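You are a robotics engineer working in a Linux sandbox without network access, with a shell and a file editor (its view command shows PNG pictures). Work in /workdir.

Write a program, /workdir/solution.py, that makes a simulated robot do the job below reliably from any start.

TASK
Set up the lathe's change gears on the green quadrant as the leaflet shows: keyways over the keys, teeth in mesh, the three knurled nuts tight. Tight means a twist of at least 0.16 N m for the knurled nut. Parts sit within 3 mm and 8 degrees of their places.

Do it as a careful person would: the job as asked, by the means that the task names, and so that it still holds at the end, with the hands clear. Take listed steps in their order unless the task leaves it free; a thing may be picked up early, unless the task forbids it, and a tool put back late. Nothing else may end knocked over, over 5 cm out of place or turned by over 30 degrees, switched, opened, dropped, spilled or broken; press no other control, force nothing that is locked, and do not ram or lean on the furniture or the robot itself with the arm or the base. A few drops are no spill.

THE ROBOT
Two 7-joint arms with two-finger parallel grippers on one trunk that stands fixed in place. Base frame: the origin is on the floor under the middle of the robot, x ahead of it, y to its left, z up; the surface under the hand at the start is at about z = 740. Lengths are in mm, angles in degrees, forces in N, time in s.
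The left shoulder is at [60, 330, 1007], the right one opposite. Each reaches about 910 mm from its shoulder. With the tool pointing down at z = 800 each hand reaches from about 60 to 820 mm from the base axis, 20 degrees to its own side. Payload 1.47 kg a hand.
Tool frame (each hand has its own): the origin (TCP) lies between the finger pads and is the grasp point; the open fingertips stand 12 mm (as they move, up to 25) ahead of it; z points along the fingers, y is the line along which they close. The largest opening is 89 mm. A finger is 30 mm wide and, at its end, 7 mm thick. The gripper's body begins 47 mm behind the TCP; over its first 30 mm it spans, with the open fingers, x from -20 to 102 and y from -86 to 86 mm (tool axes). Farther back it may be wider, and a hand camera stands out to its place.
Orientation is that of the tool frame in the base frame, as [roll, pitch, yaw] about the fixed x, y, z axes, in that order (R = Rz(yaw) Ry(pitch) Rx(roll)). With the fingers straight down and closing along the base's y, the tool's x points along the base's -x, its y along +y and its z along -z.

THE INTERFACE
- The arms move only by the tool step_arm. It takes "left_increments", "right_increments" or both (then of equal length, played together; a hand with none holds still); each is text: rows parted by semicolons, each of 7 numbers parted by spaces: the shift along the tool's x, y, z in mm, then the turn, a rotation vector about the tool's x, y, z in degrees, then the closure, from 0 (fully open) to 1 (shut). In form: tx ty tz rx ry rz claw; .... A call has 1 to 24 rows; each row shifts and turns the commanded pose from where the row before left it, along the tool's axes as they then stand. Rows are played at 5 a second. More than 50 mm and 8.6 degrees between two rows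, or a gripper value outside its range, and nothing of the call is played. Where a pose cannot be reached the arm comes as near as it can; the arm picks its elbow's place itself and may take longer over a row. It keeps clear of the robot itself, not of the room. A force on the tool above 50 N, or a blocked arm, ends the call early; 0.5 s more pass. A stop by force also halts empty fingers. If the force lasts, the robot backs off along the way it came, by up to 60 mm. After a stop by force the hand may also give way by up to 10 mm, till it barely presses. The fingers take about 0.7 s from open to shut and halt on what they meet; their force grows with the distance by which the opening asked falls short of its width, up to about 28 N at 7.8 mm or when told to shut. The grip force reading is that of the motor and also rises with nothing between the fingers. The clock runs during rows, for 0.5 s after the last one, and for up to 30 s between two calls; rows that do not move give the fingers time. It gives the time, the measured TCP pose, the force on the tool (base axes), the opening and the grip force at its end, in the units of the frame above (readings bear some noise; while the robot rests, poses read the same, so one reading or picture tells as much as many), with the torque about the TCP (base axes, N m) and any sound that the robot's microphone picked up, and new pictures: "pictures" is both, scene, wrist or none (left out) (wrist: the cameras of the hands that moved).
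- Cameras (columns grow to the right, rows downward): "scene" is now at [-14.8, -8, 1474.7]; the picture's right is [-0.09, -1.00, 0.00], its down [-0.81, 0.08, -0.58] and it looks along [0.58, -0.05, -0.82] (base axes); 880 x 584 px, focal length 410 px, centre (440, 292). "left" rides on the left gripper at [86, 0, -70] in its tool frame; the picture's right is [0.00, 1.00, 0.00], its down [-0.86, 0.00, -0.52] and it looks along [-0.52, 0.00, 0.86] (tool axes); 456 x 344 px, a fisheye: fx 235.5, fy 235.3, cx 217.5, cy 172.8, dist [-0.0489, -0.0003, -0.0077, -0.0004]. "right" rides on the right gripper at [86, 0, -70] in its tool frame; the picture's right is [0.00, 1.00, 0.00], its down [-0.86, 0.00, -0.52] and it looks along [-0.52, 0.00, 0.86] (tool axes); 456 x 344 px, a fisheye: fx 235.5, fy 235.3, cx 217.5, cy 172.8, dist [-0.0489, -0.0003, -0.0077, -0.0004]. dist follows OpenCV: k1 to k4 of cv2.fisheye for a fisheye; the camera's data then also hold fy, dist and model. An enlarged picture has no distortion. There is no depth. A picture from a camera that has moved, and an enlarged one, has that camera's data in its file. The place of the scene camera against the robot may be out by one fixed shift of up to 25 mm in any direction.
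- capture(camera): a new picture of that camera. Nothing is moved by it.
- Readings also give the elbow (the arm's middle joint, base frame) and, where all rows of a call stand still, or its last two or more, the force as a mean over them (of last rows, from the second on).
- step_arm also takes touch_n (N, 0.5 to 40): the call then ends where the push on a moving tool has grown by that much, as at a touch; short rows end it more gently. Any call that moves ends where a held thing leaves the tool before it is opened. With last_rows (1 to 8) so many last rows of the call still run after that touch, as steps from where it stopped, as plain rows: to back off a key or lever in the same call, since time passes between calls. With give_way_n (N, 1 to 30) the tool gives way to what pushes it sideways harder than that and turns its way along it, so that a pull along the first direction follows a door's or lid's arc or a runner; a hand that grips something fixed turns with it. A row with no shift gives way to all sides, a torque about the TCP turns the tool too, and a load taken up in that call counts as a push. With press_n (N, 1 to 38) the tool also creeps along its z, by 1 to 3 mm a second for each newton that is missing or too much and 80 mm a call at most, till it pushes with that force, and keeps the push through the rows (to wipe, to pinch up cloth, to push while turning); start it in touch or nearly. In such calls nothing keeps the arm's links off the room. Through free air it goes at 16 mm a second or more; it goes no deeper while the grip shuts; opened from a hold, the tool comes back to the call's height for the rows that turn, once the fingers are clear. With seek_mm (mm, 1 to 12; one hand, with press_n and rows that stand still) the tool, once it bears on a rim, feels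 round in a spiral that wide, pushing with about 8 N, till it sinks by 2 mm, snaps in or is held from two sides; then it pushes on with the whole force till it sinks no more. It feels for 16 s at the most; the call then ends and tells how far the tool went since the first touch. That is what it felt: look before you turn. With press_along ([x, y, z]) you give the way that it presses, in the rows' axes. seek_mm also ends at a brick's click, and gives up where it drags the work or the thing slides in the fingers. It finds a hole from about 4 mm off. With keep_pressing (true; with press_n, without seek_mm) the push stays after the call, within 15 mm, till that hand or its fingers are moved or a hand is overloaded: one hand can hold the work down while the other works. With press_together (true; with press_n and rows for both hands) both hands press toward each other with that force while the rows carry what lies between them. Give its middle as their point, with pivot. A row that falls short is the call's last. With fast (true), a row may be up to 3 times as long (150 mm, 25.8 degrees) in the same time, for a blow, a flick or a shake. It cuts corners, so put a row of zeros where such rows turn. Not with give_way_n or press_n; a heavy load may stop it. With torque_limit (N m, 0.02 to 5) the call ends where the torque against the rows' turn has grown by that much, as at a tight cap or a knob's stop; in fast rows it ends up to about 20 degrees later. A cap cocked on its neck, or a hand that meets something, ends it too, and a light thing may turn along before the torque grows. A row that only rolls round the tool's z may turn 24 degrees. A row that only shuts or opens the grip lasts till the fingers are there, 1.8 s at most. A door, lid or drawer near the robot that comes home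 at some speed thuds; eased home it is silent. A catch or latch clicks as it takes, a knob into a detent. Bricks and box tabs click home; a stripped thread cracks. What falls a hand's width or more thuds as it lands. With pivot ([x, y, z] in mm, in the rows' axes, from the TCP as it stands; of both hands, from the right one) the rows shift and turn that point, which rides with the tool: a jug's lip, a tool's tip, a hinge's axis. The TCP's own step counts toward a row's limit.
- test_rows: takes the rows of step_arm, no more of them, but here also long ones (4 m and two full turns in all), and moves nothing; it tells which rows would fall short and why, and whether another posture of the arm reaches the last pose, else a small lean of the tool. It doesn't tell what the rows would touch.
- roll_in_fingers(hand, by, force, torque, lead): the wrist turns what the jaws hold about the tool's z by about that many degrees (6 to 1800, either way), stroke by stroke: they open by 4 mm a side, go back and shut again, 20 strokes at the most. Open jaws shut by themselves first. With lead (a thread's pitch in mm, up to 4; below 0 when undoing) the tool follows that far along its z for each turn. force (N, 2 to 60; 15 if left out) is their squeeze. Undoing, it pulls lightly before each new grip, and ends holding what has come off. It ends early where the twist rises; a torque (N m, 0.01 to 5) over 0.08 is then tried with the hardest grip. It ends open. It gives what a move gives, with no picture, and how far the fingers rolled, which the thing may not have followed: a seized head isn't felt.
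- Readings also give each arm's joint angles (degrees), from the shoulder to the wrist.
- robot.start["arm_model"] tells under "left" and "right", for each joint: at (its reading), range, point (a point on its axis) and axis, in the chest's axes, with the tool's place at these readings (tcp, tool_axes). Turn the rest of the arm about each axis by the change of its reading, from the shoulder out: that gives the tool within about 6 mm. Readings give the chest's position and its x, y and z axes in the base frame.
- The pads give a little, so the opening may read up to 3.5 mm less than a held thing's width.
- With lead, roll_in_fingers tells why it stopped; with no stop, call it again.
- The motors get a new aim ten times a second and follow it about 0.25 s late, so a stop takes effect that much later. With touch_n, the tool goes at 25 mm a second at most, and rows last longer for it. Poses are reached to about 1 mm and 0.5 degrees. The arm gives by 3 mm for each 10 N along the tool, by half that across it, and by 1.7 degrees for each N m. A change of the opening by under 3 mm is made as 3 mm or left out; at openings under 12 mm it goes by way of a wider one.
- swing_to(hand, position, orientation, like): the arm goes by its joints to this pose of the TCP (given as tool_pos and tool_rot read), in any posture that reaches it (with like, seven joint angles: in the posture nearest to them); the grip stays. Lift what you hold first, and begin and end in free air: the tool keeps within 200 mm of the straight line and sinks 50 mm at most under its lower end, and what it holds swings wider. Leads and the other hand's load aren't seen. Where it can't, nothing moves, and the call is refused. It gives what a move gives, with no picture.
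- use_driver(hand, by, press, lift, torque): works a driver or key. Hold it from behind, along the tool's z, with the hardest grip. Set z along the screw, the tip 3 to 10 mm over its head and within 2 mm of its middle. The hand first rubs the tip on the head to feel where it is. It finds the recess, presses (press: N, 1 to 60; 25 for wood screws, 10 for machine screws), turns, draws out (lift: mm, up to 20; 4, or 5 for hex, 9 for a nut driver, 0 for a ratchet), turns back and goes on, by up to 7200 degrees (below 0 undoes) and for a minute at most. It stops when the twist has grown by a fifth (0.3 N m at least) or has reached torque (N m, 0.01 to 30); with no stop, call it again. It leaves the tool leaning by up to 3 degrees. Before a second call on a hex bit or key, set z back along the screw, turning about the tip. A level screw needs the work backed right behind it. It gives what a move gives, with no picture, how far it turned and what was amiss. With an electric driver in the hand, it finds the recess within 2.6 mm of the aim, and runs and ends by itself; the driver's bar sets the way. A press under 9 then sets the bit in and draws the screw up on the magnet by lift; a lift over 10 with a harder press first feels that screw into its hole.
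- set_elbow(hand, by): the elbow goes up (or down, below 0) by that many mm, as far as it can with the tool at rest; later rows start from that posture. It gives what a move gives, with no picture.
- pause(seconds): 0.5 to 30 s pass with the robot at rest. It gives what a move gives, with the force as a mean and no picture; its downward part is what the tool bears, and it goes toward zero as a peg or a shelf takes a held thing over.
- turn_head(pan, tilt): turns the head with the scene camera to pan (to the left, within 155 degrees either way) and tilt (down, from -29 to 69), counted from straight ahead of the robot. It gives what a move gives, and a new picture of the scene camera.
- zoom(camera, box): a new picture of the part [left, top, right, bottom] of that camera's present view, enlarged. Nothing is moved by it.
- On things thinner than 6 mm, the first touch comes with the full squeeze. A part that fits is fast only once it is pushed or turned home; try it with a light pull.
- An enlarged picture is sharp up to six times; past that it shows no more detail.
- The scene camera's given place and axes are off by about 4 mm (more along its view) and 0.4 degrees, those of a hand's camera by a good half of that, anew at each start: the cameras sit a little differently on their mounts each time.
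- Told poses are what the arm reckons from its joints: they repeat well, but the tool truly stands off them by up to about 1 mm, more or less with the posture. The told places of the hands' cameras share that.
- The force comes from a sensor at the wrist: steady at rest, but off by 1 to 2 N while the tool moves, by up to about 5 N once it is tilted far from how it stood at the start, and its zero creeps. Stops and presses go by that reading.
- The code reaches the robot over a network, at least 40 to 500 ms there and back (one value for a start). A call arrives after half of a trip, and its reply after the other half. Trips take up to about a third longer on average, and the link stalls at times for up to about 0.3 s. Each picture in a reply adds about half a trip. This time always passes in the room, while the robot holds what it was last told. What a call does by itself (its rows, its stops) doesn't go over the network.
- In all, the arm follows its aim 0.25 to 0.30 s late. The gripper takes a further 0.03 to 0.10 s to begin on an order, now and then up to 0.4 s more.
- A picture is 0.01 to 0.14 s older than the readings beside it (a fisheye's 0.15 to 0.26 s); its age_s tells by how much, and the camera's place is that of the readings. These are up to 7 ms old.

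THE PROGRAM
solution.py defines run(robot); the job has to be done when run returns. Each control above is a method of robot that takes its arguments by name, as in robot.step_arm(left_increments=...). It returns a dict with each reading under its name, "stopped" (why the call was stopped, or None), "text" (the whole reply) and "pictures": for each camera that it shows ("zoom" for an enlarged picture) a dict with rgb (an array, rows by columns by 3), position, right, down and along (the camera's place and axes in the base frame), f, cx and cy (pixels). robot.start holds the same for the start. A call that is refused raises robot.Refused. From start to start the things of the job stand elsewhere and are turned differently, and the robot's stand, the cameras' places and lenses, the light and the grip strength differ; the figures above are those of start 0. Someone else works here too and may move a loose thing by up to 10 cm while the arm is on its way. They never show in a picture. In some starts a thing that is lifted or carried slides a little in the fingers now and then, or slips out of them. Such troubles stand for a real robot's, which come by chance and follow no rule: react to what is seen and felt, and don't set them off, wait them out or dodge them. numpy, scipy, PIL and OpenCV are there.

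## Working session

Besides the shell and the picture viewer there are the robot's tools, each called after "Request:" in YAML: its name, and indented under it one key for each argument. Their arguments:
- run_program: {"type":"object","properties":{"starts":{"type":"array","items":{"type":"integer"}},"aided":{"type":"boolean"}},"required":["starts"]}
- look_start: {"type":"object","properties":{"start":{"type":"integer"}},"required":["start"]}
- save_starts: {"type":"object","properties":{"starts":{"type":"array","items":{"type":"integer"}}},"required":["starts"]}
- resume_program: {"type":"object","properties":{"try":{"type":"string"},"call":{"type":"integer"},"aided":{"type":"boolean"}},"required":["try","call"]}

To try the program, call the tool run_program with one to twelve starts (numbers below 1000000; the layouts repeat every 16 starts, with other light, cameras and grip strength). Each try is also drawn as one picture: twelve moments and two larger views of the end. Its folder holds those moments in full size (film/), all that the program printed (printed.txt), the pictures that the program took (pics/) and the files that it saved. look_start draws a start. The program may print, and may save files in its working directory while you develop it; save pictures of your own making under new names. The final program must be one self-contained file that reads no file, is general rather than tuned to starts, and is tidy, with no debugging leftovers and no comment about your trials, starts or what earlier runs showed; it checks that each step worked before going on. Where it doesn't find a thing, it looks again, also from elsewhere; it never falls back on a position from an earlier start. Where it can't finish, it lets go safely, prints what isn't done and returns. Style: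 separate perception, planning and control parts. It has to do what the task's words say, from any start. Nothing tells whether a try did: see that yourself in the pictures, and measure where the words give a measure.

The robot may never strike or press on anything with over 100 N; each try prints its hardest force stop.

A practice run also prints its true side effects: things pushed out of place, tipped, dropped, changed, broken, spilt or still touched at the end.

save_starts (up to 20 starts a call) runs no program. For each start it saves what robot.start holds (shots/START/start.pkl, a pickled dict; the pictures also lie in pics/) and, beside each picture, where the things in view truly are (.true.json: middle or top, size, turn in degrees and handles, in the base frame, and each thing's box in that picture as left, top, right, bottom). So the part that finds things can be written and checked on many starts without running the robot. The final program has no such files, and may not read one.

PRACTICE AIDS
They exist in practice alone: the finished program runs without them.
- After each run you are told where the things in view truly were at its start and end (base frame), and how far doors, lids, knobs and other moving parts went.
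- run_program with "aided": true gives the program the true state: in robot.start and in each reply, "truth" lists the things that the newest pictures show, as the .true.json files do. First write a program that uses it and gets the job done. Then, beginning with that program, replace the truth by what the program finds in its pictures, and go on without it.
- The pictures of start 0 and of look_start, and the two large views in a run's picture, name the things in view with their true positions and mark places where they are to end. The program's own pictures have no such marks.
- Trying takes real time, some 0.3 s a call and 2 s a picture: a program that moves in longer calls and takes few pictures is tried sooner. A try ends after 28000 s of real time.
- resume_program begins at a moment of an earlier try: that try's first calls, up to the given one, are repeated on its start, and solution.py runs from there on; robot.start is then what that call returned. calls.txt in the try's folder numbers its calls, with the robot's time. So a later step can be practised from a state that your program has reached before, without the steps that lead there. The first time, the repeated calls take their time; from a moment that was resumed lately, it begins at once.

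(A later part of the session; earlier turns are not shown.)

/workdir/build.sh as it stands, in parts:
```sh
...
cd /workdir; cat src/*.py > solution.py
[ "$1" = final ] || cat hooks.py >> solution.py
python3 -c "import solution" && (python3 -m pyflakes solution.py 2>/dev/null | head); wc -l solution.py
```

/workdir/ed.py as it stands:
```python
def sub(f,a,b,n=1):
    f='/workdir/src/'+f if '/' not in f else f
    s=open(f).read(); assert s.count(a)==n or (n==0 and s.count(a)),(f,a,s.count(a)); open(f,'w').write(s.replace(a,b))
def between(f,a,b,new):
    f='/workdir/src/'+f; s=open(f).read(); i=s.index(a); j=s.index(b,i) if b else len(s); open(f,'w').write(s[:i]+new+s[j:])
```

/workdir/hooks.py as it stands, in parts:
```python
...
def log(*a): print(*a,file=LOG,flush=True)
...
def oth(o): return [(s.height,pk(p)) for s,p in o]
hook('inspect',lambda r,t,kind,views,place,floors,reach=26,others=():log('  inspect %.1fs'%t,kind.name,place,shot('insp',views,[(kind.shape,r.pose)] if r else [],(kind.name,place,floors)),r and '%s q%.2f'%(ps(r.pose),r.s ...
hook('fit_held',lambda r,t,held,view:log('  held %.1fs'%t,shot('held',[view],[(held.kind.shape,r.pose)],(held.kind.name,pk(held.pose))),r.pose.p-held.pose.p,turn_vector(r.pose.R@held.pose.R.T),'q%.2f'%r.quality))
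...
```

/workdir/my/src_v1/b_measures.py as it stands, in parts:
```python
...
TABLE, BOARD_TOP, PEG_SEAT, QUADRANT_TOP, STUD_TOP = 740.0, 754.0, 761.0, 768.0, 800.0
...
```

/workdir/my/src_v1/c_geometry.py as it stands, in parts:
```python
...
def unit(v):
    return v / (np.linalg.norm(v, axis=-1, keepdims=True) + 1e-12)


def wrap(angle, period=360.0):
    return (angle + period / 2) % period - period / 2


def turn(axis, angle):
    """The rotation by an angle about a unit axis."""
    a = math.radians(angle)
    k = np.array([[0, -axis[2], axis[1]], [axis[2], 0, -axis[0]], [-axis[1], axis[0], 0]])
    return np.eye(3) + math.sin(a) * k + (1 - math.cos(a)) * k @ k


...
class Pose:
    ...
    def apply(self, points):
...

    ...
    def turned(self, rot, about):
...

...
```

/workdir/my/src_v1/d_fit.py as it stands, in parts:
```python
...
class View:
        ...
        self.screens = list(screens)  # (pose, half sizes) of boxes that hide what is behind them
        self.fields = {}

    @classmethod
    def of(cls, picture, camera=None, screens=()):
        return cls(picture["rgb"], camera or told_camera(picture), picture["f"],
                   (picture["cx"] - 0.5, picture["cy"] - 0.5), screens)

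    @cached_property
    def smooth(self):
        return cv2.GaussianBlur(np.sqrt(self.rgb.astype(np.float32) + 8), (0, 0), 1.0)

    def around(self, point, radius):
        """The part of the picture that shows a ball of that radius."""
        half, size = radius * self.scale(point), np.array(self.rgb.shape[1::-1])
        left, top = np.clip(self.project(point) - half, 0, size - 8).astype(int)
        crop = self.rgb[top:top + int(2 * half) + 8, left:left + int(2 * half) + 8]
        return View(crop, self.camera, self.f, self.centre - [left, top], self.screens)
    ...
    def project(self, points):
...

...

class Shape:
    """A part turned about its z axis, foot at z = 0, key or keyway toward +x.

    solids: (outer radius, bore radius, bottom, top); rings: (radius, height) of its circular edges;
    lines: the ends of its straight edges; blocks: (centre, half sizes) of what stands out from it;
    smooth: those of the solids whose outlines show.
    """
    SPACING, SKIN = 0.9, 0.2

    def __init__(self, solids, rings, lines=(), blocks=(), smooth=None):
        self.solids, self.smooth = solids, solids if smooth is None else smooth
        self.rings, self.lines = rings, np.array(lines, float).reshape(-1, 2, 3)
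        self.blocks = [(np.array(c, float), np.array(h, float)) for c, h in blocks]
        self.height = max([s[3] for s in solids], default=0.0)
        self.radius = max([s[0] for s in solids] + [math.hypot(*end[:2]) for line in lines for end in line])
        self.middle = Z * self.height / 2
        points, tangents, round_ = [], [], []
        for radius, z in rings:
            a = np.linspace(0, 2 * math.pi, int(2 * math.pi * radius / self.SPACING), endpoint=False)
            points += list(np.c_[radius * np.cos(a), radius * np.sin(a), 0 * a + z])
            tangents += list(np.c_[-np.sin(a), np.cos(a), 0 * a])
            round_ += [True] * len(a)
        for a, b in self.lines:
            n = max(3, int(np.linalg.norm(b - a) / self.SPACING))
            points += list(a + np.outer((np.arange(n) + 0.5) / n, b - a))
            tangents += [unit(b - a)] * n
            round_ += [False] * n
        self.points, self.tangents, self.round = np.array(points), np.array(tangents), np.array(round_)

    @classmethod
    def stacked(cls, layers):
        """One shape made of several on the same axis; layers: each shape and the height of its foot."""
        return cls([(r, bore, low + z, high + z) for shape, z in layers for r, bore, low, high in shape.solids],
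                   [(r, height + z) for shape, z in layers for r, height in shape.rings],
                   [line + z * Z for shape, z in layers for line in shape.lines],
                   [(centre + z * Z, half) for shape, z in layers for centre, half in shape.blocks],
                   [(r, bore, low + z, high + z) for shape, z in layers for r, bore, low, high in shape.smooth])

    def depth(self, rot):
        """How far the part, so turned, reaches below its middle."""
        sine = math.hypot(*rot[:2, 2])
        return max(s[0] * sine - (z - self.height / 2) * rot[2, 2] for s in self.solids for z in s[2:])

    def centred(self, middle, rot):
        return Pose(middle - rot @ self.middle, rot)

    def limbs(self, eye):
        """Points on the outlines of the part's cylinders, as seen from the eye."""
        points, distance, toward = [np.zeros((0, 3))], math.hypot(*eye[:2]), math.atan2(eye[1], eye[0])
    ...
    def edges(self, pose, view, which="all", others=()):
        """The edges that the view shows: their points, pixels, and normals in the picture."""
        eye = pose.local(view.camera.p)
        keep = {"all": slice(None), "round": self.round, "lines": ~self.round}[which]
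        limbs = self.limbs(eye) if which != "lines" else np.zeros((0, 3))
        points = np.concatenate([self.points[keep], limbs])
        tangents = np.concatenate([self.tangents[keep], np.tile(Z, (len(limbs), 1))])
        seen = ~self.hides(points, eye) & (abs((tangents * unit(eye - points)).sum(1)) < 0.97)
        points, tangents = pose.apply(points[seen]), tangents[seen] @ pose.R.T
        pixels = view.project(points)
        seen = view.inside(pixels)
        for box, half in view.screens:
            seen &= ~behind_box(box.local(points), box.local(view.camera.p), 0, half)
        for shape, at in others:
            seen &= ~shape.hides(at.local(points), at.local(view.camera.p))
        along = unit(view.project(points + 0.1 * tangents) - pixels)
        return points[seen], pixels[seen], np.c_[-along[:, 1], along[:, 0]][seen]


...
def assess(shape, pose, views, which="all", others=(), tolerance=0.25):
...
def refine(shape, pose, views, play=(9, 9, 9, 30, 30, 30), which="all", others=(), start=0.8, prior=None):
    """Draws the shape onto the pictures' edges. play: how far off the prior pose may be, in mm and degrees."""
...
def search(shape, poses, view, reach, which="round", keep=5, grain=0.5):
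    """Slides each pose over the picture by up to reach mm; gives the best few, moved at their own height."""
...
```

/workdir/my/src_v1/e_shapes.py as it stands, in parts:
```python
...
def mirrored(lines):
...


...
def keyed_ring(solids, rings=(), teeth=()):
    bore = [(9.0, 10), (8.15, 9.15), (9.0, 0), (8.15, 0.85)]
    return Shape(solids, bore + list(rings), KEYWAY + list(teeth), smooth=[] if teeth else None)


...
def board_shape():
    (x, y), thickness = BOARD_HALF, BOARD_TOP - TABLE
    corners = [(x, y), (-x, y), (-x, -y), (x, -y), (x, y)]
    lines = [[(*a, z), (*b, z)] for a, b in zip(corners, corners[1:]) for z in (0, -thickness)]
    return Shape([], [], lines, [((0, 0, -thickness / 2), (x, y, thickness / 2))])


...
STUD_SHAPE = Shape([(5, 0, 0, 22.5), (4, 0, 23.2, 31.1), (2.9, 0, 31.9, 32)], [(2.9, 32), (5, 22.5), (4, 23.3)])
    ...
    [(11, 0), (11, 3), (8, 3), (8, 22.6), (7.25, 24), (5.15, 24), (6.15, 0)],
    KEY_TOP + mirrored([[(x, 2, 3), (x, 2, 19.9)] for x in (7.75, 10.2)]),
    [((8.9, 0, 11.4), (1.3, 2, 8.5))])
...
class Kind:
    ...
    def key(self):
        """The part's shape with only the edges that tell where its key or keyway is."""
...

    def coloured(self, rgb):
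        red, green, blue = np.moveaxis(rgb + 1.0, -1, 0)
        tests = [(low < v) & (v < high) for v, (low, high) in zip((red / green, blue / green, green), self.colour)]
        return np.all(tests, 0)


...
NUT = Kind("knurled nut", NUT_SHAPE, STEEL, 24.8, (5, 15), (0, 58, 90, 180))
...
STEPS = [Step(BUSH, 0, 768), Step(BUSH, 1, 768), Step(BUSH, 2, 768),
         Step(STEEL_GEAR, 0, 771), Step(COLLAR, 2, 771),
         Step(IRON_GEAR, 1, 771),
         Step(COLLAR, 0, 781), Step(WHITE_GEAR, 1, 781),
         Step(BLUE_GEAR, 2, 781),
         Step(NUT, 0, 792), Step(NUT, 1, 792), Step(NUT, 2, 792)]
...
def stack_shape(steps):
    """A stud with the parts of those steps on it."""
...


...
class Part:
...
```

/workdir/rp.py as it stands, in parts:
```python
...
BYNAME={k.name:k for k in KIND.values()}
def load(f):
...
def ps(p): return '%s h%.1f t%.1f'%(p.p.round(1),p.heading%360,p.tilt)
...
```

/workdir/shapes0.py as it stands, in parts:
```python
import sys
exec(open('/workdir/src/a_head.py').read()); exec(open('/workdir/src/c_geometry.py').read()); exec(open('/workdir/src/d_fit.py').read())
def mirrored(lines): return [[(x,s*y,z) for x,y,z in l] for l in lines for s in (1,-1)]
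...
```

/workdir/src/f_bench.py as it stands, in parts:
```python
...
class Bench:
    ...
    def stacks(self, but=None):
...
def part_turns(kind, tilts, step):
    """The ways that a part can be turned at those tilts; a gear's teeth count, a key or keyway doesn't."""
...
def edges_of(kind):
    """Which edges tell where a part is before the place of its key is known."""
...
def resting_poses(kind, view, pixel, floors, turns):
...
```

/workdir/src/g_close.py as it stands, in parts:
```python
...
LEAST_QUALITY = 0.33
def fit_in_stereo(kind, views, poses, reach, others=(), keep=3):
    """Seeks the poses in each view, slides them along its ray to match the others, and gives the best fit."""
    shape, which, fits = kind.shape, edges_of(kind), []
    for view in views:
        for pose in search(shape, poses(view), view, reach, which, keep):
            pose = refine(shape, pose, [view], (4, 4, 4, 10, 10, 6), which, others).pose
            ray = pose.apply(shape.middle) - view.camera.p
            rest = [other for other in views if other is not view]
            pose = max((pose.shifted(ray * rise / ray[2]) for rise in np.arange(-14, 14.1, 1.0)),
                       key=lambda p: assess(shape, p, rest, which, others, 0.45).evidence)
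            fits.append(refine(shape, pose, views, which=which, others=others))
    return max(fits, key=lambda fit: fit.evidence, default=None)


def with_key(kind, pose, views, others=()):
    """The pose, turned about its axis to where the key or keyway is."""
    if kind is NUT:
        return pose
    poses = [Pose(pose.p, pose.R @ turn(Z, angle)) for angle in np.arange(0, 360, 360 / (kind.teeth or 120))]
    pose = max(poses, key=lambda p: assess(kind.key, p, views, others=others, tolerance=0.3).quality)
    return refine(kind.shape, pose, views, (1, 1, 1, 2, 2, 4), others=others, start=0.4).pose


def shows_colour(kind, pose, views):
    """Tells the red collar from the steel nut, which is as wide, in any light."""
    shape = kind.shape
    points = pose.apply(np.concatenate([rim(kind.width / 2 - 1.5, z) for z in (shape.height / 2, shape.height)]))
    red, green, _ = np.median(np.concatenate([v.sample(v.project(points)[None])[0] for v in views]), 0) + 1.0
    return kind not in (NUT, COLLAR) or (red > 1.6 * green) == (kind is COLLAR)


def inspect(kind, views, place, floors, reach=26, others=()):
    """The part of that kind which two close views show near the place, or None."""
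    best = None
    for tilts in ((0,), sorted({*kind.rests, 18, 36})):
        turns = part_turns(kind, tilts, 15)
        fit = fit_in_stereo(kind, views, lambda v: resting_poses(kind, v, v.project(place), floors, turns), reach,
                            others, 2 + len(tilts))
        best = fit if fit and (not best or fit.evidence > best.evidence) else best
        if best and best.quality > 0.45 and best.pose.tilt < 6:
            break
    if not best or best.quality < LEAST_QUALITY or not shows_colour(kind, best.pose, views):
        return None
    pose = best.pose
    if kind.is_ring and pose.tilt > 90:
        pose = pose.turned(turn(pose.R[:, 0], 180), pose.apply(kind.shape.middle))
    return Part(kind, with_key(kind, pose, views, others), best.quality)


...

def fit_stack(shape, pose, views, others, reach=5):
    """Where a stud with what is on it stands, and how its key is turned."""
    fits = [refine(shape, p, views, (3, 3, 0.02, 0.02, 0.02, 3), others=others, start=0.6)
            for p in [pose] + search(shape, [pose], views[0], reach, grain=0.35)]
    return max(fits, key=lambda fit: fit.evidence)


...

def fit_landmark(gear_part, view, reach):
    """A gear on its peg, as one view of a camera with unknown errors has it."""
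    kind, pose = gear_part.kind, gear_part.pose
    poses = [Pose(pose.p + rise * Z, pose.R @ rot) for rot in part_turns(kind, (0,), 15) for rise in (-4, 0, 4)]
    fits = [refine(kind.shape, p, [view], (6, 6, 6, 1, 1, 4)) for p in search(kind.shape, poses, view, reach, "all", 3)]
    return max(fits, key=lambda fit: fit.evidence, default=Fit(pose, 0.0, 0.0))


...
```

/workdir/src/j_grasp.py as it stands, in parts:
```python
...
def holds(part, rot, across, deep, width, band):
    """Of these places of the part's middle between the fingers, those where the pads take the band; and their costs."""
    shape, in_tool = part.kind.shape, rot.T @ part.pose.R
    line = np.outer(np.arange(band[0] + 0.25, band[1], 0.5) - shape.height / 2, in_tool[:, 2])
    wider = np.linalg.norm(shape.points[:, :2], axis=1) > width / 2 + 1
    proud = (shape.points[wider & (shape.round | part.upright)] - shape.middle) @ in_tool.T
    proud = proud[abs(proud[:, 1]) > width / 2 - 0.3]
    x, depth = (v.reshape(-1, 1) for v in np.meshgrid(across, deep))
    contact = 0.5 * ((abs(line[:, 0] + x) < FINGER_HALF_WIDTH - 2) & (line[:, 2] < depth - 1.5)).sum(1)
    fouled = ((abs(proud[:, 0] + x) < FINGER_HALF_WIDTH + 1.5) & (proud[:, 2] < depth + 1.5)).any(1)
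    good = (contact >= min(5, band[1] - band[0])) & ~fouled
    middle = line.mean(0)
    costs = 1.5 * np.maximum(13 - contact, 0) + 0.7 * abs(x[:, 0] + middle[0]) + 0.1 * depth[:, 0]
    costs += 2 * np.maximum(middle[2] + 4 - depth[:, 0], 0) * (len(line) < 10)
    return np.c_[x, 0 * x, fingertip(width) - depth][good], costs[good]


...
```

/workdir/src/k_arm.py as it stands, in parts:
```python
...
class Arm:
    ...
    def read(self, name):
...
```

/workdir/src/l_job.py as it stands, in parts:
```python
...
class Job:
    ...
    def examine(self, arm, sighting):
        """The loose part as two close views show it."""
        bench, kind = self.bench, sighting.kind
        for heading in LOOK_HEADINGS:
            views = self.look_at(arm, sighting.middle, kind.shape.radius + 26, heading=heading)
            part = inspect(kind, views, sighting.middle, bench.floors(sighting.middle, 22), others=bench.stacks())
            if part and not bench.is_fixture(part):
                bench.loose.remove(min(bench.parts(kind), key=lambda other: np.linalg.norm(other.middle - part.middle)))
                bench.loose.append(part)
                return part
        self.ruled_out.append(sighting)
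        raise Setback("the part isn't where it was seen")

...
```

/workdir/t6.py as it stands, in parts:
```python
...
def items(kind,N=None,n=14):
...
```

View /workdir/my/v1.jpg

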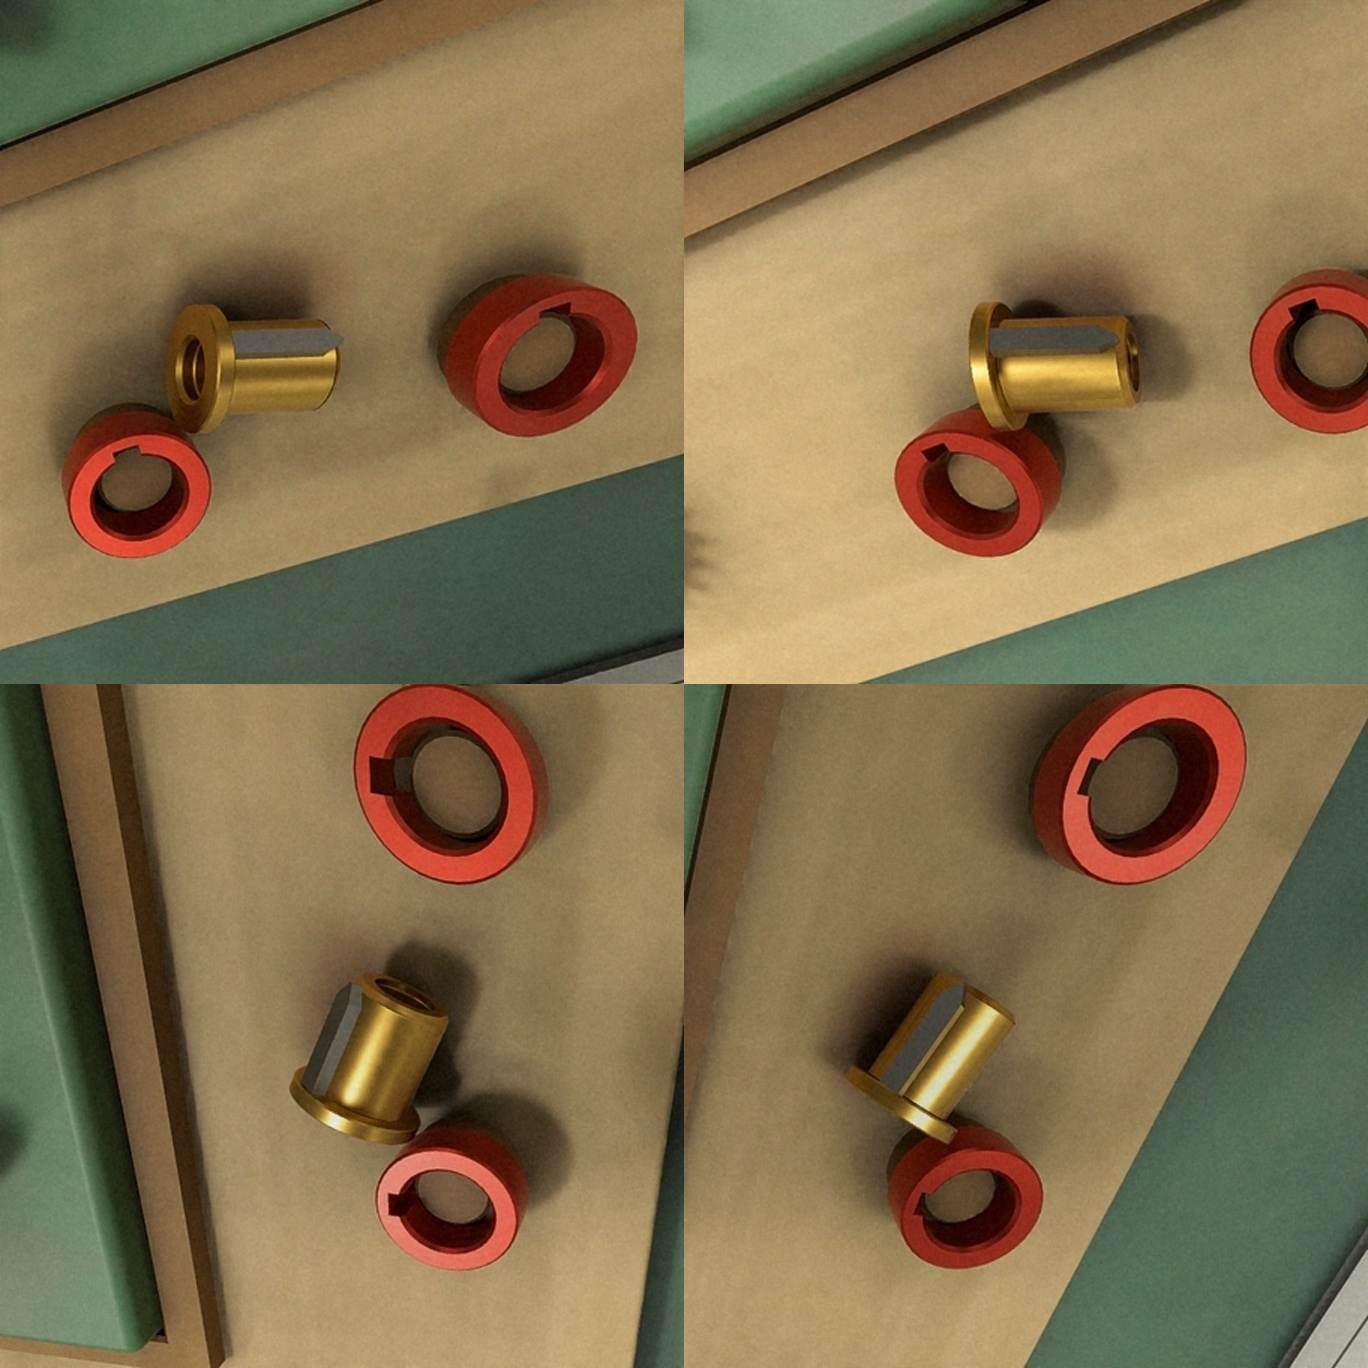

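```bash
cd /workdir && cat lib.py | head -20; cat > t24.py <<'E'
exec(open('rp.py').read())
import sys
for f in sys.argv[1:]:
    views,(name,place,floors)=load(f); kind=BYNAME[name]
    for tilts in ((0,),sorted({*kind.rests,18,36}),(99,)):
        turns=part_turns(kind,tilts,15)
        for v in views:
            print(tilts,[('%s'%p.apply(kind.shape.middle).round(),round(p.tilt),round(refine(kind.shape,p,[v],(4,4,4,10,10,6),'round').quality,2)) for p in search(kind.shape,resting_poses(kind,v,v.project(place),floors,turns),v,26,'round',2+len(tilts))])
        fit=fit_in_stereo(kind,views,lambda v: resting_poses(kind,v,v.project(place),floors,turns),26,(),2+len(tilts))
        print('  ->',ps(fit.pose),fit.quality,fit.evidence,floors)
E
python3 t24.py runs/021_start46/f017_insp.pkl runs/021_start46/f018_insp.pkl
```

```text
import glob,pickle,sys,time
for f in sorted(glob.glob('/workdir/src/*.py')): exec(compile(open(f).read(),f,'exec'))
np.set_printoptions(precision=2,suppress=True,linewidth=200)
KIND={'keyed bush':BUSH,'knurled nut':NUT,'small steel gear':STEEL_GEAR,'large iron gear':IRON_GEAR,'white nylon gear':WHITE_GEAR,'blue nylon gear':BLUE_GEAR,'spacer collar':COLLAR}
def draw(shape,pose,view,im=None,k=2,col=(255,0,255)):
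    if im is None: im=cv2.resize(view.rgb,None,fx=k,fy=k,interpolation=cv2.INTER_CUBIC)
    for u in shape.edges(pose,view)[1]: cv2.circle(im,tuple(np.rint((u+.5)*k-.5).astype(int)),1,col,-1)
    return im
def save(name,im): cv2.imwrite(name+'.png',im[...,::-1])
def mosaic(d,k=4.5):
    sc=[e for e in d['idx'] if e['tag']=='scene'][0]['pic']; T=[e['pic'] for e in d['idx'] if e['tag']=='tile']
    f=sc['f']*k; c=np.array([sc['cx'],sc['cy']])*k; size=(int(880*k),int(584*k)); out=cv2.resize(sc['rgb'],size,interpolation=cv2.INTER_CUBIC); base=out.copy()
    for t in T:
        s=f/t['f']; M=np.array([[s,0,c[0]-.5-s*(t['cx']-.5)],[0,s,c[1]-.5-s*(t['cy']-.5)]])
        g=cv2.warpAffine(base,M,(880,584),flags=cv2.WARP_INVERSE_MAP).mean((0,1))/t['rgb'].mean((0,1))
        cv2.warpAffine(np.clip(t['rgb']*g,0,255).astype(np.uint8),M,size,out,cv2.INTER_LINEAR,cv2.BORDER_TRANSPARENT)
    return View(out,told_camera(sc),f,c-.5),View.of(sc)
def mosaic(d):
    w=View.of([e for e in d['idx'] if e['tag']=='scene'][0]['pic']); return stitch(w,[View.of(e['pic']) for e in d['idx'] if e['tag']=='tile']),w
(0,) [('[ 675. -158.  766.]', 0, np.float64(0.24)), ('[ 670. -158.  773.]', 0, np.float64(0.23))]
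(0,) [('[ 677. -152.  766.]', 0, np.float64(0.25)), ('[ 673. -145.  773.]', 0, np.float64(0.22))]
  -> [ 677.7 -157.6  749.1] h0.0 t4.0 0.20557771134941347 -27.429674852995383 [754.0, 761.0]
[0, 18, 36, 99, 180] [('[ 677. -156.  770.]', 36, np.float64(0.34)), ('[ 675. -158.  766.]', 180, np.float64(0.35)), ('[ 672. -157.  777.]', 36, np.float64(0.34)), ('[ 671. -156.  776.]', 18, np.float64(0.34)), ('[ 675. -156.  769.]', 18, np.float64(0.3)), ('[ 676. -155.  770.]', 36, np.float64(0.29)), ('[ 670. -158.  773.]', 180, np.float64(0.49))]
[0, 18, 36, 99, 180] [('[ 674. -146.  773.]', 180, np.float64(0.38)), ('[ 676. -154.  770.]', 36, np.float64(0.35)), ('[ 674. -149.  777.]', 36, np.float64(0.35)), ('[ 678. -154.  770.]', 36, np.float64(0.3)), ('[ 676. -151.  766.]', 180, np.float64(0.39)), ('[ 676. -154.  770.]', 36, np.float64(0.17)), ('[ 674. -149.  777.]', 36, np.float64(0.29))]
  -> [ 680.9 -158.1  766.7] h180.0 t177.5 0.2905288619702488 -1.9273765890543637 [754.0, 761.0]
(99,) [('[ 673. -156.  764.]', 99, np.float64(0.26)), ('[ 671. -155.  771.]', 99, np.float64(0.24)), ('[ 663. -130.  764.]', 99, np.float64(0.61))]
(99,) [('[ 675. -153.  764.]', 99, np.float64(0.25)), ('[ 679. -158.  764.]', 99, np.float64(0.17)), ('[ 671. -146.  771.]', 99, np.float64(0.22))]
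  -> [ 659.7 -141.5  764.8] h251.6 t98.2 0.44739612974874066 39.72325696728559 [754.0, 761.0]
(0,) [('[ 685. -146.  773.]', 0, np.float64(0.17)), ('[ 684. -149.  766.]', 0, np.float64(0.15))]
(0,) [('[ 674. -154.  766.]', 0, np.float64(0.21)), ('[ 670. -148.  773.]', 0, np.float64(0.23))]
  -> [ 676.4 -156.8  748.1] h0.0 t5.4 0.2350891425151807 -18.272406381976634 [754.0, 761.0]
[0, 18, 36, 99, 180] [('[ 681. -149.  777.]', 36, np.float64(0.19)), ('[ 679. -153.  769.]', 18, np.float64(0.25)), ('[ 680. -149.  776.]', 18, np.float64(0.24)), ('[ 681. -153.  766.]', 180, np.float64(0.28)), ('[ 685. -146.  773.]', 0, np.float64(0.17)), ('[ 684. -142.  773.]', 180, np.float64(0.34)), ('[ 677. -154.  770.]', 36, np.float64(0.26))]
[0, 18, 36, 99, 180] [('[ 674. -154.  766.]', 180, np.float64(0.36)), ('[ 671. -151.  777.]', 36, np.float64(0.16)), ('[ 675. -153.  769.]', 18, np.float64(0.22)), ('[ 676. -154.  770.]', 36, np.float64(0.21)), ('[ 676. -153.  770.]', 36, np.float64(0.23)), ('[ 671. -150.  776.]', 18, np.float64(0.28)), ('[ 672. -150.  777.]', 36, np.float64(0.22))]
  -> [ 678.4 -159.1  768.5] h180.0 t176.5 0.27808288649793944 -4.646428062436841 [754.0, 761.0]
(99,) [('[ 668. -120.  764.]', 99, np.float64(0.16)), ('[ 647. -126.  771.]', 99, np.float64(0.17)), ('[ 664. -130.  764.]', 99, np.float64(0.51))]
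(99,) [('[ 657. -127.  771.]', 99, np.float64(0.48)), ('[ 674. -155.  764.]', 99, np.float64(0.22)), ('[ 676. -152.  764.]', 99, np.float64(0.2))]
  -> [ 659.6 -141.6  764.8] h251.4 t99.5 0.47518491170708027 48.96418282212892 [754.0, 761.0]
```

```bash
cd /workdir && cp -r src my/src_v2 && grep -n '"lines"\|\.key\b\|\.round\b' src/*.py; python3 - <<'E'
from ed import *
f='src/d_fit.py'
between(f,'class Shape:','    def depth(self, rot):','''class Shape:
    """A part turned about its z axis, foot at z = 0, key or keyway toward +x.

    solids: (outer radius, bore radius, bottom, top); rings: (radius, height) of its circular edges;
    key: the ends of the straight edges that tell where its key or keyway is; lines: those of its other ones;
    blocks: (centre, half sizes) of what stands out from it; smooth: those of the solids whose outlines show.
    """
    SPACING, SKIN = 0.9, 0.2

    def __init__(self, solids, rings, key=(), lines=(), blocks=(), smooth=None):
        self.solids, self.rings, self.smooth = solids, rings, solids if smooth is None else smooth
        self.key, self.lines = (np.array(ends, float).reshape(-1, 2, 3) for ends in (key, lines))
        self.blocks = [(np.array(c, float), np.array(h, float)) for c, h in blocks]
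        self.height = max([s[3] for s in solids], default=0.0)
        self.radius = max([s[0] for s in solids] + [math.hypot(*end[:2]) for line in lines for end in line])
        self.middle = Z * self.height / 2
        points, tangents, sorts = [], [], []
        for radius, z in rings:
            a = np.linspace(0, 2 * math.pi, int(2 * math.pi * radius / self.SPACING), endpoint=False)
            points += list(np.c_[radius * np.cos(a), radius * np.sin(a), 0 * a + z])
            tangents += list(np.c_[-np.sin(a), np.cos(a), 0 * a])
            sorts += ["round"] * len(a)
        for sort, (a, b) in [("key", ends) for ends in self.key] + [("line", ends) for ends in self.lines]:
            n = max(3, int(np.linalg.norm(b - a) / self.SPACING))
            points += list(a + np.outer((np.arange(n) + 0.5) / n, b - a))
            tangents += [unit(b - a)] * n
            sorts += [sort] * n
        self.points, self.tangents = np.array(points), np.array(tangents)
        self.subsets = {"all": slice(None), "round": np.array(sorts) == "round", "key": np.array(sorts) == "key"}

    @classmethod
    def stacked(cls, layers):
        """One shape made of several on the same axis; layers: each shape and the height of its foot."""
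        return cls([(r, bore, low + z, high + z) for shape, z in layers for r, bore, low, high in shape.solids],
                   [(r, height + z) for shape, z in layers for r, height in shape.rings],
                   [line + z * Z for shape, z in layers for line in shape.key],
                   [line + z * Z for shape, z in layers for line in shape.lines],
                   [(centre + z * Z, half) for shape, z in layers for centre, half in shape.blocks],
                   [(r, bore, low + z, high + z) for shape, z in layers for r, bore, low, high in shape.smooth])

''')
sub(f,'''        keep = {"all": slice(None), "round": self.round, "lines": ~self.round}[which]
        limbs = self.limbs(eye) if which != "lines" else np.zeros((0, 3))
''','''        keep, limbs = self.subsets[which], self.limbs(eye) if which != "key" else np.zeros((0, 3))
''')
f='src/e_shapes.py'
sub(f,'KEYWAY + list(teeth), smooth=','KEYWAY, teeth, smooth=')
sub(f,'return Shape([], [], lines, [((0, 0, -thickness / 2), (x, y, thickness / 2))])','return Shape([], [], lines=lines, blocks=[((0, 0, -thickness / 2), (x, y, thickness / 2))])')
sub(f,'KEY_TOP + mirrored([[(x, 2, 3)','KEY_TOP, mirrored([[(x, 2, 3)')
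between(f,'    @cached_property\n    def key(self):','    def coloured(','')
sub('src/j_grasp.py','(shape.round | part.upright)','(shape.subsets["round"] | part.upright)')
E
sed -n 1,12p ed.py; grep -n "def coloured" -B8 src/e_shapes.py
```

```text
src/d_fit.py:138:        self.points, self.tangents, self.round = np.array(points), np.array(tangents), np.array(round_)
src/d_fit.py:183:        keep = {"all": slice(None), "round": self.round, "lines": ~self.round}[which]
src/d_fit.py:184:        limbs = self.limbs(eye) if which != "lines" else np.zeros((0, 3))
src/g_close.py:29:    pose = max(poses, key=lambda p: assess(kind.key, p, views, others=others, tolerance=0.3).quality)
src/j_grasp.py:46:    proud = (shape.points[wider & (shape.round | part.upright)] - shape.middle) @ in_tool.T
def sub(f,a,b,n=1):
    f='/workdir/src/'+f if '/' not in f else f
    s=open(f).read(); assert s.count(a)==n or (n==0 and s.count(a)),(f,a,s.count(a)); open(f,'w').write(s.replace(a,b))
def between(f,a,b,new):
    f='/workdir/src/'+f; s=open(f).read(); i=s.index(a); j=s.index(b,i) if b else len(s); open(f,'w').write(s[:i]+new+s[j:])
59-        """Gears and collars: they have a keyway, and are the same either way up."""
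60-        return self.band == RING_BAND
61-
62-    @cached_property
63-    def key(self):
64-        """The part's shape with only the edges that tell where its key or keyway is."""
65-        return Shape(self.shape.solids, [], KEYWAY if self.is_ring else KEY_TOP, self.shape.blocks, [])
66-
67:    def coloured(self, rgb):Traceback (most recent call last):
  File "<stdin>", line 3, in <module>
  File "/workdir/ed.py", line 5, in between
    f='/workdir/src/'+f; s=open(f).read(); i=s.index(a); j=s.index(b,i) if b else len(s); open(f,'w').write(s[:i]+new+s[j:])
                           ~~~~^^^
FileNotFoundError: [Errno 2] No such file or directory: '/workdir/src/src/d_fit.py'
```

```bash
cd /workdir && cat > ed.py <<'E'
import os
def path(f): return f if f in ('hooks.py',) else '/workdir/src/'+os.path.basename(f)
def sub(f,a,b,n=1):
    f=path(f); s=open(f).read(); assert s.count(a)==n or (n==0 and s.count(a)),(f,a,s.count(a)); open(f,'w').write(s.replace(a,b))
def between(f,a,b,new):
    f=path(f); s=open(f).read(); i=s.index(a); j=s.index(b,i) if b else len(s); open(f,'w').write(s[:i]+new+s[j:])
E
python3 - <<'E'
from ed import *
f='src/d_fit.py'
between(f,'    solids: (outer radius','        self.blocks = [','''    solids: (outer radius, bore radius, bottom, top); rings: (radius, height) of its circular edges;
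    key: the ends of the straight edges that tell where its key or keyway is; lines: those of its other ones;
    blocks: (centre, half sizes) of what stands out from it; smooth: those of the solids whose outlines show.
    """
    SPACING, SKIN = 0.9, 0.2

    def __init__(self, solids, rings, key=(), lines=(), blocks=(), smooth=None):
        self.solids, self.rings, self.smooth = solids, rings, solids if smooth is None else smooth
        self.key, self.lines = (np.array(ends, float).reshape(-1, 2, 3) for ends in (key, lines))
''')
sub(f,'points, tangents, round_ = [], [], []','points, tangents, sorts = [], [], []')
sub(f,'round_ += [True] * len(a)','sorts += ["round"] * len(a)')
sub(f,'for a, b in self.lines:','for sort, (a, b) in [("key", ends) for ends in self.key] + [("line", ends) for ends in self.lines]:')
sub(f,'round_ += [False] * n','sorts += [sort] * n')
sub(f,'''self.points, self.tangents, self.round = np.array(points), np.array(tangents), np.array(round_)
''','''self.points, self.tangents = np.array(points), np.array(tangents)
        self.subsets = {"all": slice(None), "round": np.array(sorts) == "round", "key": np.array(sorts) == "key"}
''')
sub(f,'''                   [line + z * Z for shape, z in layers for line in shape.lines],
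''','''                   [line + z * Z for shape, z in layers for line in shape.key],
                   [line + z * Z for shape, z in layers for line in shape.lines],
''')
sub(f,'''        keep = {"all": slice(None), "round": self.round, "lines": ~self.round}[which]
        limbs = self.limbs(eye) if which != "lines" else np.zeros((0, 3))
''','''        keep, limbs = self.subsets[which], self.limbs(eye) if which != "key" else np.zeros((0, 3))
''')
f='src/e_shapes.py'
sub(f,'KEYWAY + list(teeth), smooth=','KEYWAY, teeth, smooth=')
sub(f,'return Shape([], [], lines, [((0, 0, -thickness / 2), (x, y, thickness / 2))])','return Shape([], [], lines=lines, blocks=[((0, 0, -thickness / 2), (x, y, thickness / 2))])')
sub(f,'KEY_TOP + mirrored([[(x, 2, 3)','KEY_TOP, mirrored([[(x, 2, 3)')
between(f,'    @cached_property\n    def key(self):','    def coloured(','')
sub('src/j_grasp.py','(shape.round | part.upright)','(shape.subsets["round"] | part.upright)')
f='g_close.py'
sub(f,'np.arange(-14, 14.1, 1.0)','np.arange(-14, 26.1, 1.0)')
between(f,'def with_key(','def shows_colour(','''def key_turns(shape, pose, views, others, step=3.0):
    """The pose, turned about its axis in steps; first those at which the views show the key or keyway best."""
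    poses = [Pose(pose.p, pose.R @ turn(Z, angle)) for angle in np.arange(0, 360, step)]
    return sorted(poses, key=lambda p: -assess(shape, p, views, "key", others, 0.3).evidence)


def with_key(kind, pose, views, others=()):
    """The pose, turned about its axis to where the key or keyway is."""
    if kind is NUT:
        return pose
    pose = key_turns(kind.shape, pose, views, others, 360 / (kind.teeth or 120))[0]
    return refine(kind.shape, pose, views, (1, 1, 1, 2, 2, 4), others=others, start=0.4).pose


''')
between(f,'def inspect(','    if not best or best.quality <','''def inspect(kind, views, place, floors, others=(), reaches=(9, 26)):
    """The part of that kind which two close views show near the place, or None."""
    best = None
    for reach, tilts in itertools.product(reaches, ((0,), sorted({*kind.rests, 18, 36}))):
        turns = part_turns(kind, tilts, 15)
        fit = fit_in_stereo(kind, views, lambda v: resting_poses(kind, v, v.project(place), floors, turns), reach,
                            others, 2 + len(tilts))
        best = fit if fit and (not best or fit.evidence > best.evidence) else best
        if best and best.quality > 0.45 and (best.pose.tilt < 6 or len(tilts) > 1):
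            break
''')
between(f,'def fit_stack(','def fit_landmark(','''def fit_stack(shape, pose, views, others):
    """Where a stud with what is on it stands, and how its key is turned."""
    def settled(start, which):
        return refine(shape, start, views, (3, 3, 0.02, 0.02, 0.02, 3), which, others, start=0.6)

    starts = [pose] + search(shape, [pose], views[0], 5, grain=0.35)
    placed = Pose(max((settled(p, "round") for p in starts), key=lambda fit: fit.evidence).pose.p, pose.R)
    fits = [settled(p, "all") for p in [placed] + key_turns(shape, placed, views, others)[:5]]
    return max(fits, key=lambda fit: fit.evidence + 2 * assess(shape, fit.pose, views, "key", others).evidence)


def fit_on_stud(step, stud, views, others):
    """The step's part as it sits on the stud, at whatever height and tilt; None if it isn't there."""
    kind, which = step.kind, edges_of(step.kind)
    poses = [Pose(np.r_[stud.p[:2], foot], stud.R @ rot)
             for foot in np.arange(step.foot, STUD_TOP + 1, 1.0) for rot in part_turns(kind, (0,), 15)]
    poses.sort(key=lambda pose: -assess(kind.shape, pose, views, which, others, 0.6).evidence)
    best = max((refine(kind.shape, pose, views, (2, 2, 2, 3, 3, 5), which, others) for pose in poses[:5]),
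               key=lambda fit: fit.evidence)
    if best.quality > LEAST_QUALITY and shows_colour(kind, best.pose, views):
        return Part(kind, with_key(kind, best.pose, views, others), best.quality)
    perch = max(step.foot, STUD_TOP - 16)
    part = inspect(kind, views, np.r_[stud.p[:2], perch + 8], [perch], others, reaches=(6,))
    return part if part and part.pose.tilt < 45 and np.linalg.norm((part.middle - stud.p)[:2]) < 7 else None


''')
sub('l_job.py','others=bench.stacks())','bench.stacks())')
sub('hooks.py','kind,views,place,floors,reach=26,others=()','kind,views,place,floors,others=(),reaches=0')
E
cat > t25.py <<'E'
exec(open('rp.py').read())
import re
def steps_at(run):
    cur=None; res={}
    for l in open(run+'/log.txt'):
        m=re.match(r'STEP (\d+)',l)
        if m: cur=int(m[1])
        m=re.search(r'(f\d+_\w+) (.*)',l)
        if m: res[m[1]]=(cur,m[2].strip())
    return res
def stack_at(n,k): return stack_shape(tuple(s for s in STEPS[:n] if s.stud==k))
if __name__=='__main__':
  for run in sys.argv[1:]:
    for name,(n,txt) in steps_at(run).items():
        if name.endswith('stack') and n>2:
            views,(pose,oth)=load(run+'/'+name+'.pkl'); pose=Pose(*pose)
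            if len(views)>1: continue
            k=STEPS[n].stud; ks=[j for j in range(3) if j!=k]
            others=[(stack_at(n,j),Pose(*o[1])) for j,o in zip(ks,oth)]+[(STEPS[n].kind.shape,Pose(*oth[2][1]))]
            t=time.time(); sh=stack_at(n,k); fit=fit_stack(sh,pose,views,others)
            old=float(re.search(r'h([\d.]+)',txt)[1])
            print(run[-2:],n,'%.1fs'%(time.time()-t),'h %.1f old %.1f q%.2f key%.2f'%(fit.pose.heading%360,old,fit.quality,assess(sh,fit.pose,views,'key',others).quality),'<<<<' if abs(wrap(fit.pose.heading-old))>2 else '',end=' | ')
    print()
E
python3 t25.py runs/021_start{32,35,37,39,40,42,44,45,47}
```

```text
32 3 0.4s h 180.5 old 180.5 q0.67 key0.55  | 32 4 0.5s h 188.1 old 188.1 q0.71 key0.68  | 32 5 0.5s h 181.1 old 180.9 q0.65 key0.66  | 32 6 0.6s h 203.5 old 180.9 q0.68 key0.46 <<<< | 32 7 0.6s h 187.9 old 180.3 q0.67 key0.56 <<<< | 32 8 0.6s h 189.5 old 189.5 q0.70 key0.71  | 32 9 0.8s h 195.5 old 179.5 q0.57 key0.34 <<<< | 32 10 0.9s h 179.5 old 180.0 q0.52 key0.60  | 32 11 0.8s h 189.1 old 189.1 q0.67 key0.84  | 
35 3 0.4s h 180.4 old 180.4 q0.68 key0.57  | 35 4 0.4s h 187.8 old 187.8 q0.68 key0.69  | 35 5 0.5s h 180.9 old 180.9 q0.64 key0.66  | 35 6 0.6s h 200.1 old 177.7 q0.64 key0.41 <<<< | 
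37 3 0.4s h 180.1 old 180.1 q0.65 key0.54  | 37 4 0.4s h 186.9 old 187.4 q0.68 key0.69  | 37 5 0.5s h 179.7 old 179.7 q0.68 key0.65  | 37 6 0.6s h 179.6 old 179.6 q0.69 key0.63  | 37 7 0.6s h 179.1 old 179.2 q0.66 key0.62  | 37 8 0.6s h 184.9 old 185.3 q0.68 key0.68  | 37 9 0.8s h 179.4 old 179.4 q0.64 key0.60  | 37 10 0.9s h 179.3 old 179.2 q0.64 key0.89  | 37 11 0.8s h 185.9 old 185.9 q0.68 key0.77  | 
39 3 0.4s h 179.7 old 179.7 q0.64 key0.52  | 39 4 0.4s h 187.9 old 187.9 q0.67 key0.63  | 39 5 0.5s h 179.6 old 180.1 q0.64 key0.61  | 39 6 0.6s h 180.9 old 180.9 q0.64 key0.55  | 39 7 0.6s h 179.7 old 179.7 q0.65 key0.50  | 39 8 0.6s h 190.2 old 189.8 q0.65 key0.63  | 39 9 0.8s h 181.0 old 181.0 q0.62 key0.74  | 39 10 0.9s h 177.7 old 179.3 q0.51 key0.70  | 39 11 0.8s h 190.7 old 190.7 q0.62 key0.80  | 
40 3 0.4s h 180.0 old 180.0 q0.69 key0.56  | 40 4 0.4s h 184.6 old 184.6 q0.71 key0.67  | 40 5 0.5s h 179.6 old 179.6 q0.68 key0.56  | 40 6 0.5s h 179.6 old 179.6 q0.71 key0.66  | 40 7 0.6s h 179.7 old 179.6 q0.66 key0.54  | 40 8 0.6s h 186.3 old 186.8 q0.66 key0.60  | 40 9 0.8s h 179.0 old 179.0 q0.56 key0.67  | 40 10 0.9s h 179.5 old 179.5 q0.61 key0.71  | 40 11 0.8s h 187.2 old 187.2 q0.66 key0.80  | 
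42 3 0.4s h 180.2 old 180.2 q0.65 key0.55  | 42 4 0.4s h 186.8 old 186.8 q0.71 key0.65  | 42 5 0.5s h 180.1 old 180.1 q0.69 key0.70  | 
44 3 0.4s h 180.7 old 180.7 q0.63 key0.50  | 44 4 0.4s h 186.9 old 186.9 q0.68 key0.60  | 44 5 0.5s h 180.1 old 180.4 q0.69 key0.62  | 44 6 0.6s h 179.5 old 179.5 q0.68 key0.57  | 44 7 0.7s h 179.9 old 180.0 q0.67 key0.59  | 44 8 0.6s h 189.5 old 189.4 q0.64 key0.64  | 44 9 0.8s h 179.2 old 179.2 q0.56 key0.65  | 44 10 0.9s h 178.5 old 178.7 q0.53 key0.66  | 44 11 0.8s h 188.9 old 188.9 q0.61 key0.87  | 
45 3 0.4s h 181.1 old 180.6 q0.66 key0.56  | 45 4 0.4s h 187.7 old 187.3 q0.67 key0.69  | 45 5 0.4s h 179.8 old 179.8 q0.69 key0.67  | 45 6 0.5s h 181.1 old 181.2 q0.71 key0.66  | 45 7 0.6s h 179.4 old 179.4 q0.67 key0.50  | 45 8 0.6s h 189.2 old 189.6 q0.63 key0.72  | 
47 3 0.4s h 180.4 old 180.4 q0.65 key0.56  | 47 4 0.4s h 188.9 old 188.9 q0.68 key0.66  | 47 5 0.5s h 179.4 old 179.8 q0.66 key0.61  | 47 6 0.6s h 180.2 old 180.2 q0.69 key0.59  | 47 7 0.6s h 178.7 old 178.7 q0.67 key0.57  | 47 8 0.6s h 187.7 old 187.7 q0.65 key0.68  | 47 9 0.8s h 179.9 old 179.8 q0.63 key0.70  | 47 10 0.8s h 179.7 old 179.6 q0.61 key0.69  | 47 11 0.8s h 187.4 old 187.4 q0.65 key0.78  | 
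```

```bash
cd /workdir && python3 - <<'E'
from ed import *
sub('g_close.py','''    fits = [settled(p, "all") for p in [placed] + key_turns(shape, placed, views, others)[:5]]
''','''    under_nut = shape.height > STUD_SHAPE.height
    fits = [settled(p, "all") for p in [placed] + ([] if under_nut else key_turns(shape, placed, views, others)[:5])]
''')
E
cat > t26.py <<'E'
import os; os.environ['OMP_NUM_THREADS']='1'
exec(open('t25.py').read().split("if __name__")[0])
cv2.setNumThreads(1)
for run in sys.argv[1:]:
    tt=0;cnt=0
    for name,(n,txt) in steps_at(run).items():
        if not name.endswith(('_on','_insp')): continue
        views,data=load(run+'/'+name+'.pkl'); t=time.time()
        if name.endswith('_on'):
            others=[(stack_at(n,j),Pose(*o[1])) for j,o in enumerate(data[2])]
            r=fit_on_stud(STEPS[data[0]],Pose(*data[1]),views,others)
        else: r=inspect(BYNAME[data[0]],views,data[1],data[2])
        tt+=time.time()-t; cnt+=1
        m=re.match(r'\[([^\]]*)\] h([\d.]+) t([\d.]+) q([\d.]+)',txt)
        same=(r is None and not m) or (r and m and np.linalg.norm(r.pose.p-np.array(m[1].split(),float))<0.8 and (r.kind is NUT or abs(wrap(r.pose.heading-float(m[2])))<2))
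        if not same: print(run[-2:],n,name,'NEW',r and '%s %s q%.2f'%(r.kind.name,ps(r.pose),r.score),'OLD',txt[:110],flush=True)
    print(run,cnt,'%.0fs'%tt,flush=True)
E
(python3 t26.py runs/021_start{32,35,37,39,40} > my/r1.txt 2>&1 &  python3 t26.py runs/021_start{42,44,45,46,47} > my/r2.txt 2>&1; wait); cat my/r1.txt my/r2.txt
```

```text
runs/021_start32 37 22s
35 6 f042_on NEW collar [590.1  23.8 787.5] h180.5 t24.6 q0.64 OLD None
35 6 f043_on NEW collar [590.4  23.5 787.2] h180.1 t23.8 q0.58 OLD None
35 6 f044_on NEW collar [590.1  23.8 787.5] h180.4 t24.6 q0.63 OLD None
35 6 f045_on NEW collar [590.2  23.6 787.5] h180.1 t24.1 q0.58 OLD None
35 6 f048_on NEW collar [590.   23.7 787.6] h180.4 t24.6 q0.60 OLD None
35 6 f049_on NEW collar [590.5  23.5 786.8] h180.3 t23.8 q0.56 OLD None
35 6 f052_on NEW collar [590.2  23.8 787.3] h180.4 t24.4 q0.69 OLD None
35 6 f053_on NEW collar [590.4  23.5 787.2] h180.2 t23.9 q0.58 OLD None
35 6 f054_insp NEW collar [590.4  23.8 787.3] h180.2 t24.4 q0.52 OLD [590.4  23.7 787.3] h178.0 t24.4 q0.44 TRUE d[ 1.   1.  -0.1] h183 t24
35 6 f056_on NEW collar [590.   23.6 788. ] h180.4 t24.8 q0.65 OLD None
35 6 f057_on NEW collar [590.4  23.7 787.4] h180.2 t24.0 q0.57 OLD None
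35 6 f060_on NEW collar [590.1  23.9 787.7] h180.5 t24.6 q0.68 OLD None
35 6 f061_on NEW collar [590.2  23.6 787.4] h180.2 t24.2 q0.57 OLD None
35 6 f064_on NEW collar [589.9  23.7 787.8] h180.4 t24.7 q0.68 OLD None
35 6 f065_on NEW collar [590.5  23.5 787.1] h180.6 t23.9 q0.53 OLD None
35 6 f068_on NEW collar [589.9  23.7 787.7] h180.5 t24.7 q0.67 OLD None
35 6 f069_on NEW collar [590.6  23.5 787.5] h180.3 t23.9 q0.56 OLD None
runs/021_start35 45 118s
runs/021_start37 33 23s
runs/021_start39 42 55s
runs/021_start40 39 41s
42 5 f037_on NEW 27-tooth iron gear [539.8 -71.9 788.3] h179.0 t26.2 q0.54 OLD None
42 5 f038_on NEW 27-tooth iron gear [539.5 -71.8 787.9] h178.9 t26.2 q0.49 OLD None
42 5 f039_on NEW 27-tooth iron gear [540.2 -69.6 788.5] h179.1 t26.3 q0.49 OLD None
42 5 f040_on NEW 27-tooth iron gear [540.3 -69.8 788.2] h179.0 t26.2 q0.50 OLD None
42 5 f043_on NEW 27-tooth iron gear [540.2 -69.7 788.3] h178.8 t26.0 q0.51 OLD None
42 5 f044_on NEW 27-tooth iron gear [540.3 -69.6 788.3] h179.0 t26.2 q0.53 OLD None
42 5 f047_on NEW 27-tooth iron gear [540.4 -69.8 787.8] h178.9 t26.0 q0.50 OLD None
42 5 f048_on NEW 27-tooth iron gear [540.3 -69.4 788.6] h178.9 t26.2 q0.49 OLD None
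42 5 f049_on NEW 27-tooth iron gear [540.3 -69.8 788.1] h178.8 t25.9 q0.51 OLD None
42 5 f050_on NEW 27-tooth iron gear [540.2 -69.7 788.1] h179.0 t26.2 q0.53 OLD None
42 5 f053_on NEW 27-tooth iron gear [540.1 -69.7 788.1] h178.8 t26.0 q0.51 OLD None
42 5 f054_on NEW 27-tooth iron gear [540.2 -69.8 788.1] h179.0 t26.2 q0.53 OLD None
42 5 f055_on NEW 27-tooth iron gear [540.2 -69.6 788.2] h179.1 t26.3 q0.49 OLD None
42 5 f056_on NEW 27-tooth iron gear [540.3 -69.8 788.2] h179.0 t26.2 q0.53 OLD None
42 5 f057_on NEW 27-tooth iron gear [540.3 -69.7 788.3] h178.8 t26.0 q0.51 OLD None
42 5 f058_on NEW 27-tooth iron gear [540.3 -69.8 788.2] h178.9 t26.2 q0.51 OLD None
runs/021_start42 38 127s
runs/021_start44 34 27s
runs/021_start45 25 21s
46 0 f017_insp NEW keyed bush [ 659.7 -141.5  764.7] h113.7 t98.2 q0.45 OLD None
46 0 f018_insp NEW keyed bush [ 659.6 -141.5  765. ] h113.8 t99.1 q0.48 OLD None
46 2 f037_insp NEW keyed bush [ 659.7 -141.5  764.5] h251.2 t98.0 q0.44 OLD None
46 2 f038_insp NEW keyed bush [ 659.6 -141.5  765.3] h113.7 t99.1 q0.44 OLD None
46 2 f043_insp NEW keyed bush [ 659.8 -141.5  764.6] h113.7 t98.2 q0.48 OLD None
46 2 f044_insp NEW keyed bush [ 659.7 -141.7  765. ] h114.0 t99.0 q0.47 OLD None
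46 2 f049_insp NEW keyed bush [ 659.7 -141.3  764.6] h113.7 t98.2 q0.48 OLD None
46 2 f050_insp NEW keyed bush [ 659.5 -141.7  764.7] h247.1 t99.3 q0.44 OLD None
runs/021_start46 38 93s
runs/021_start47 35 27s
```

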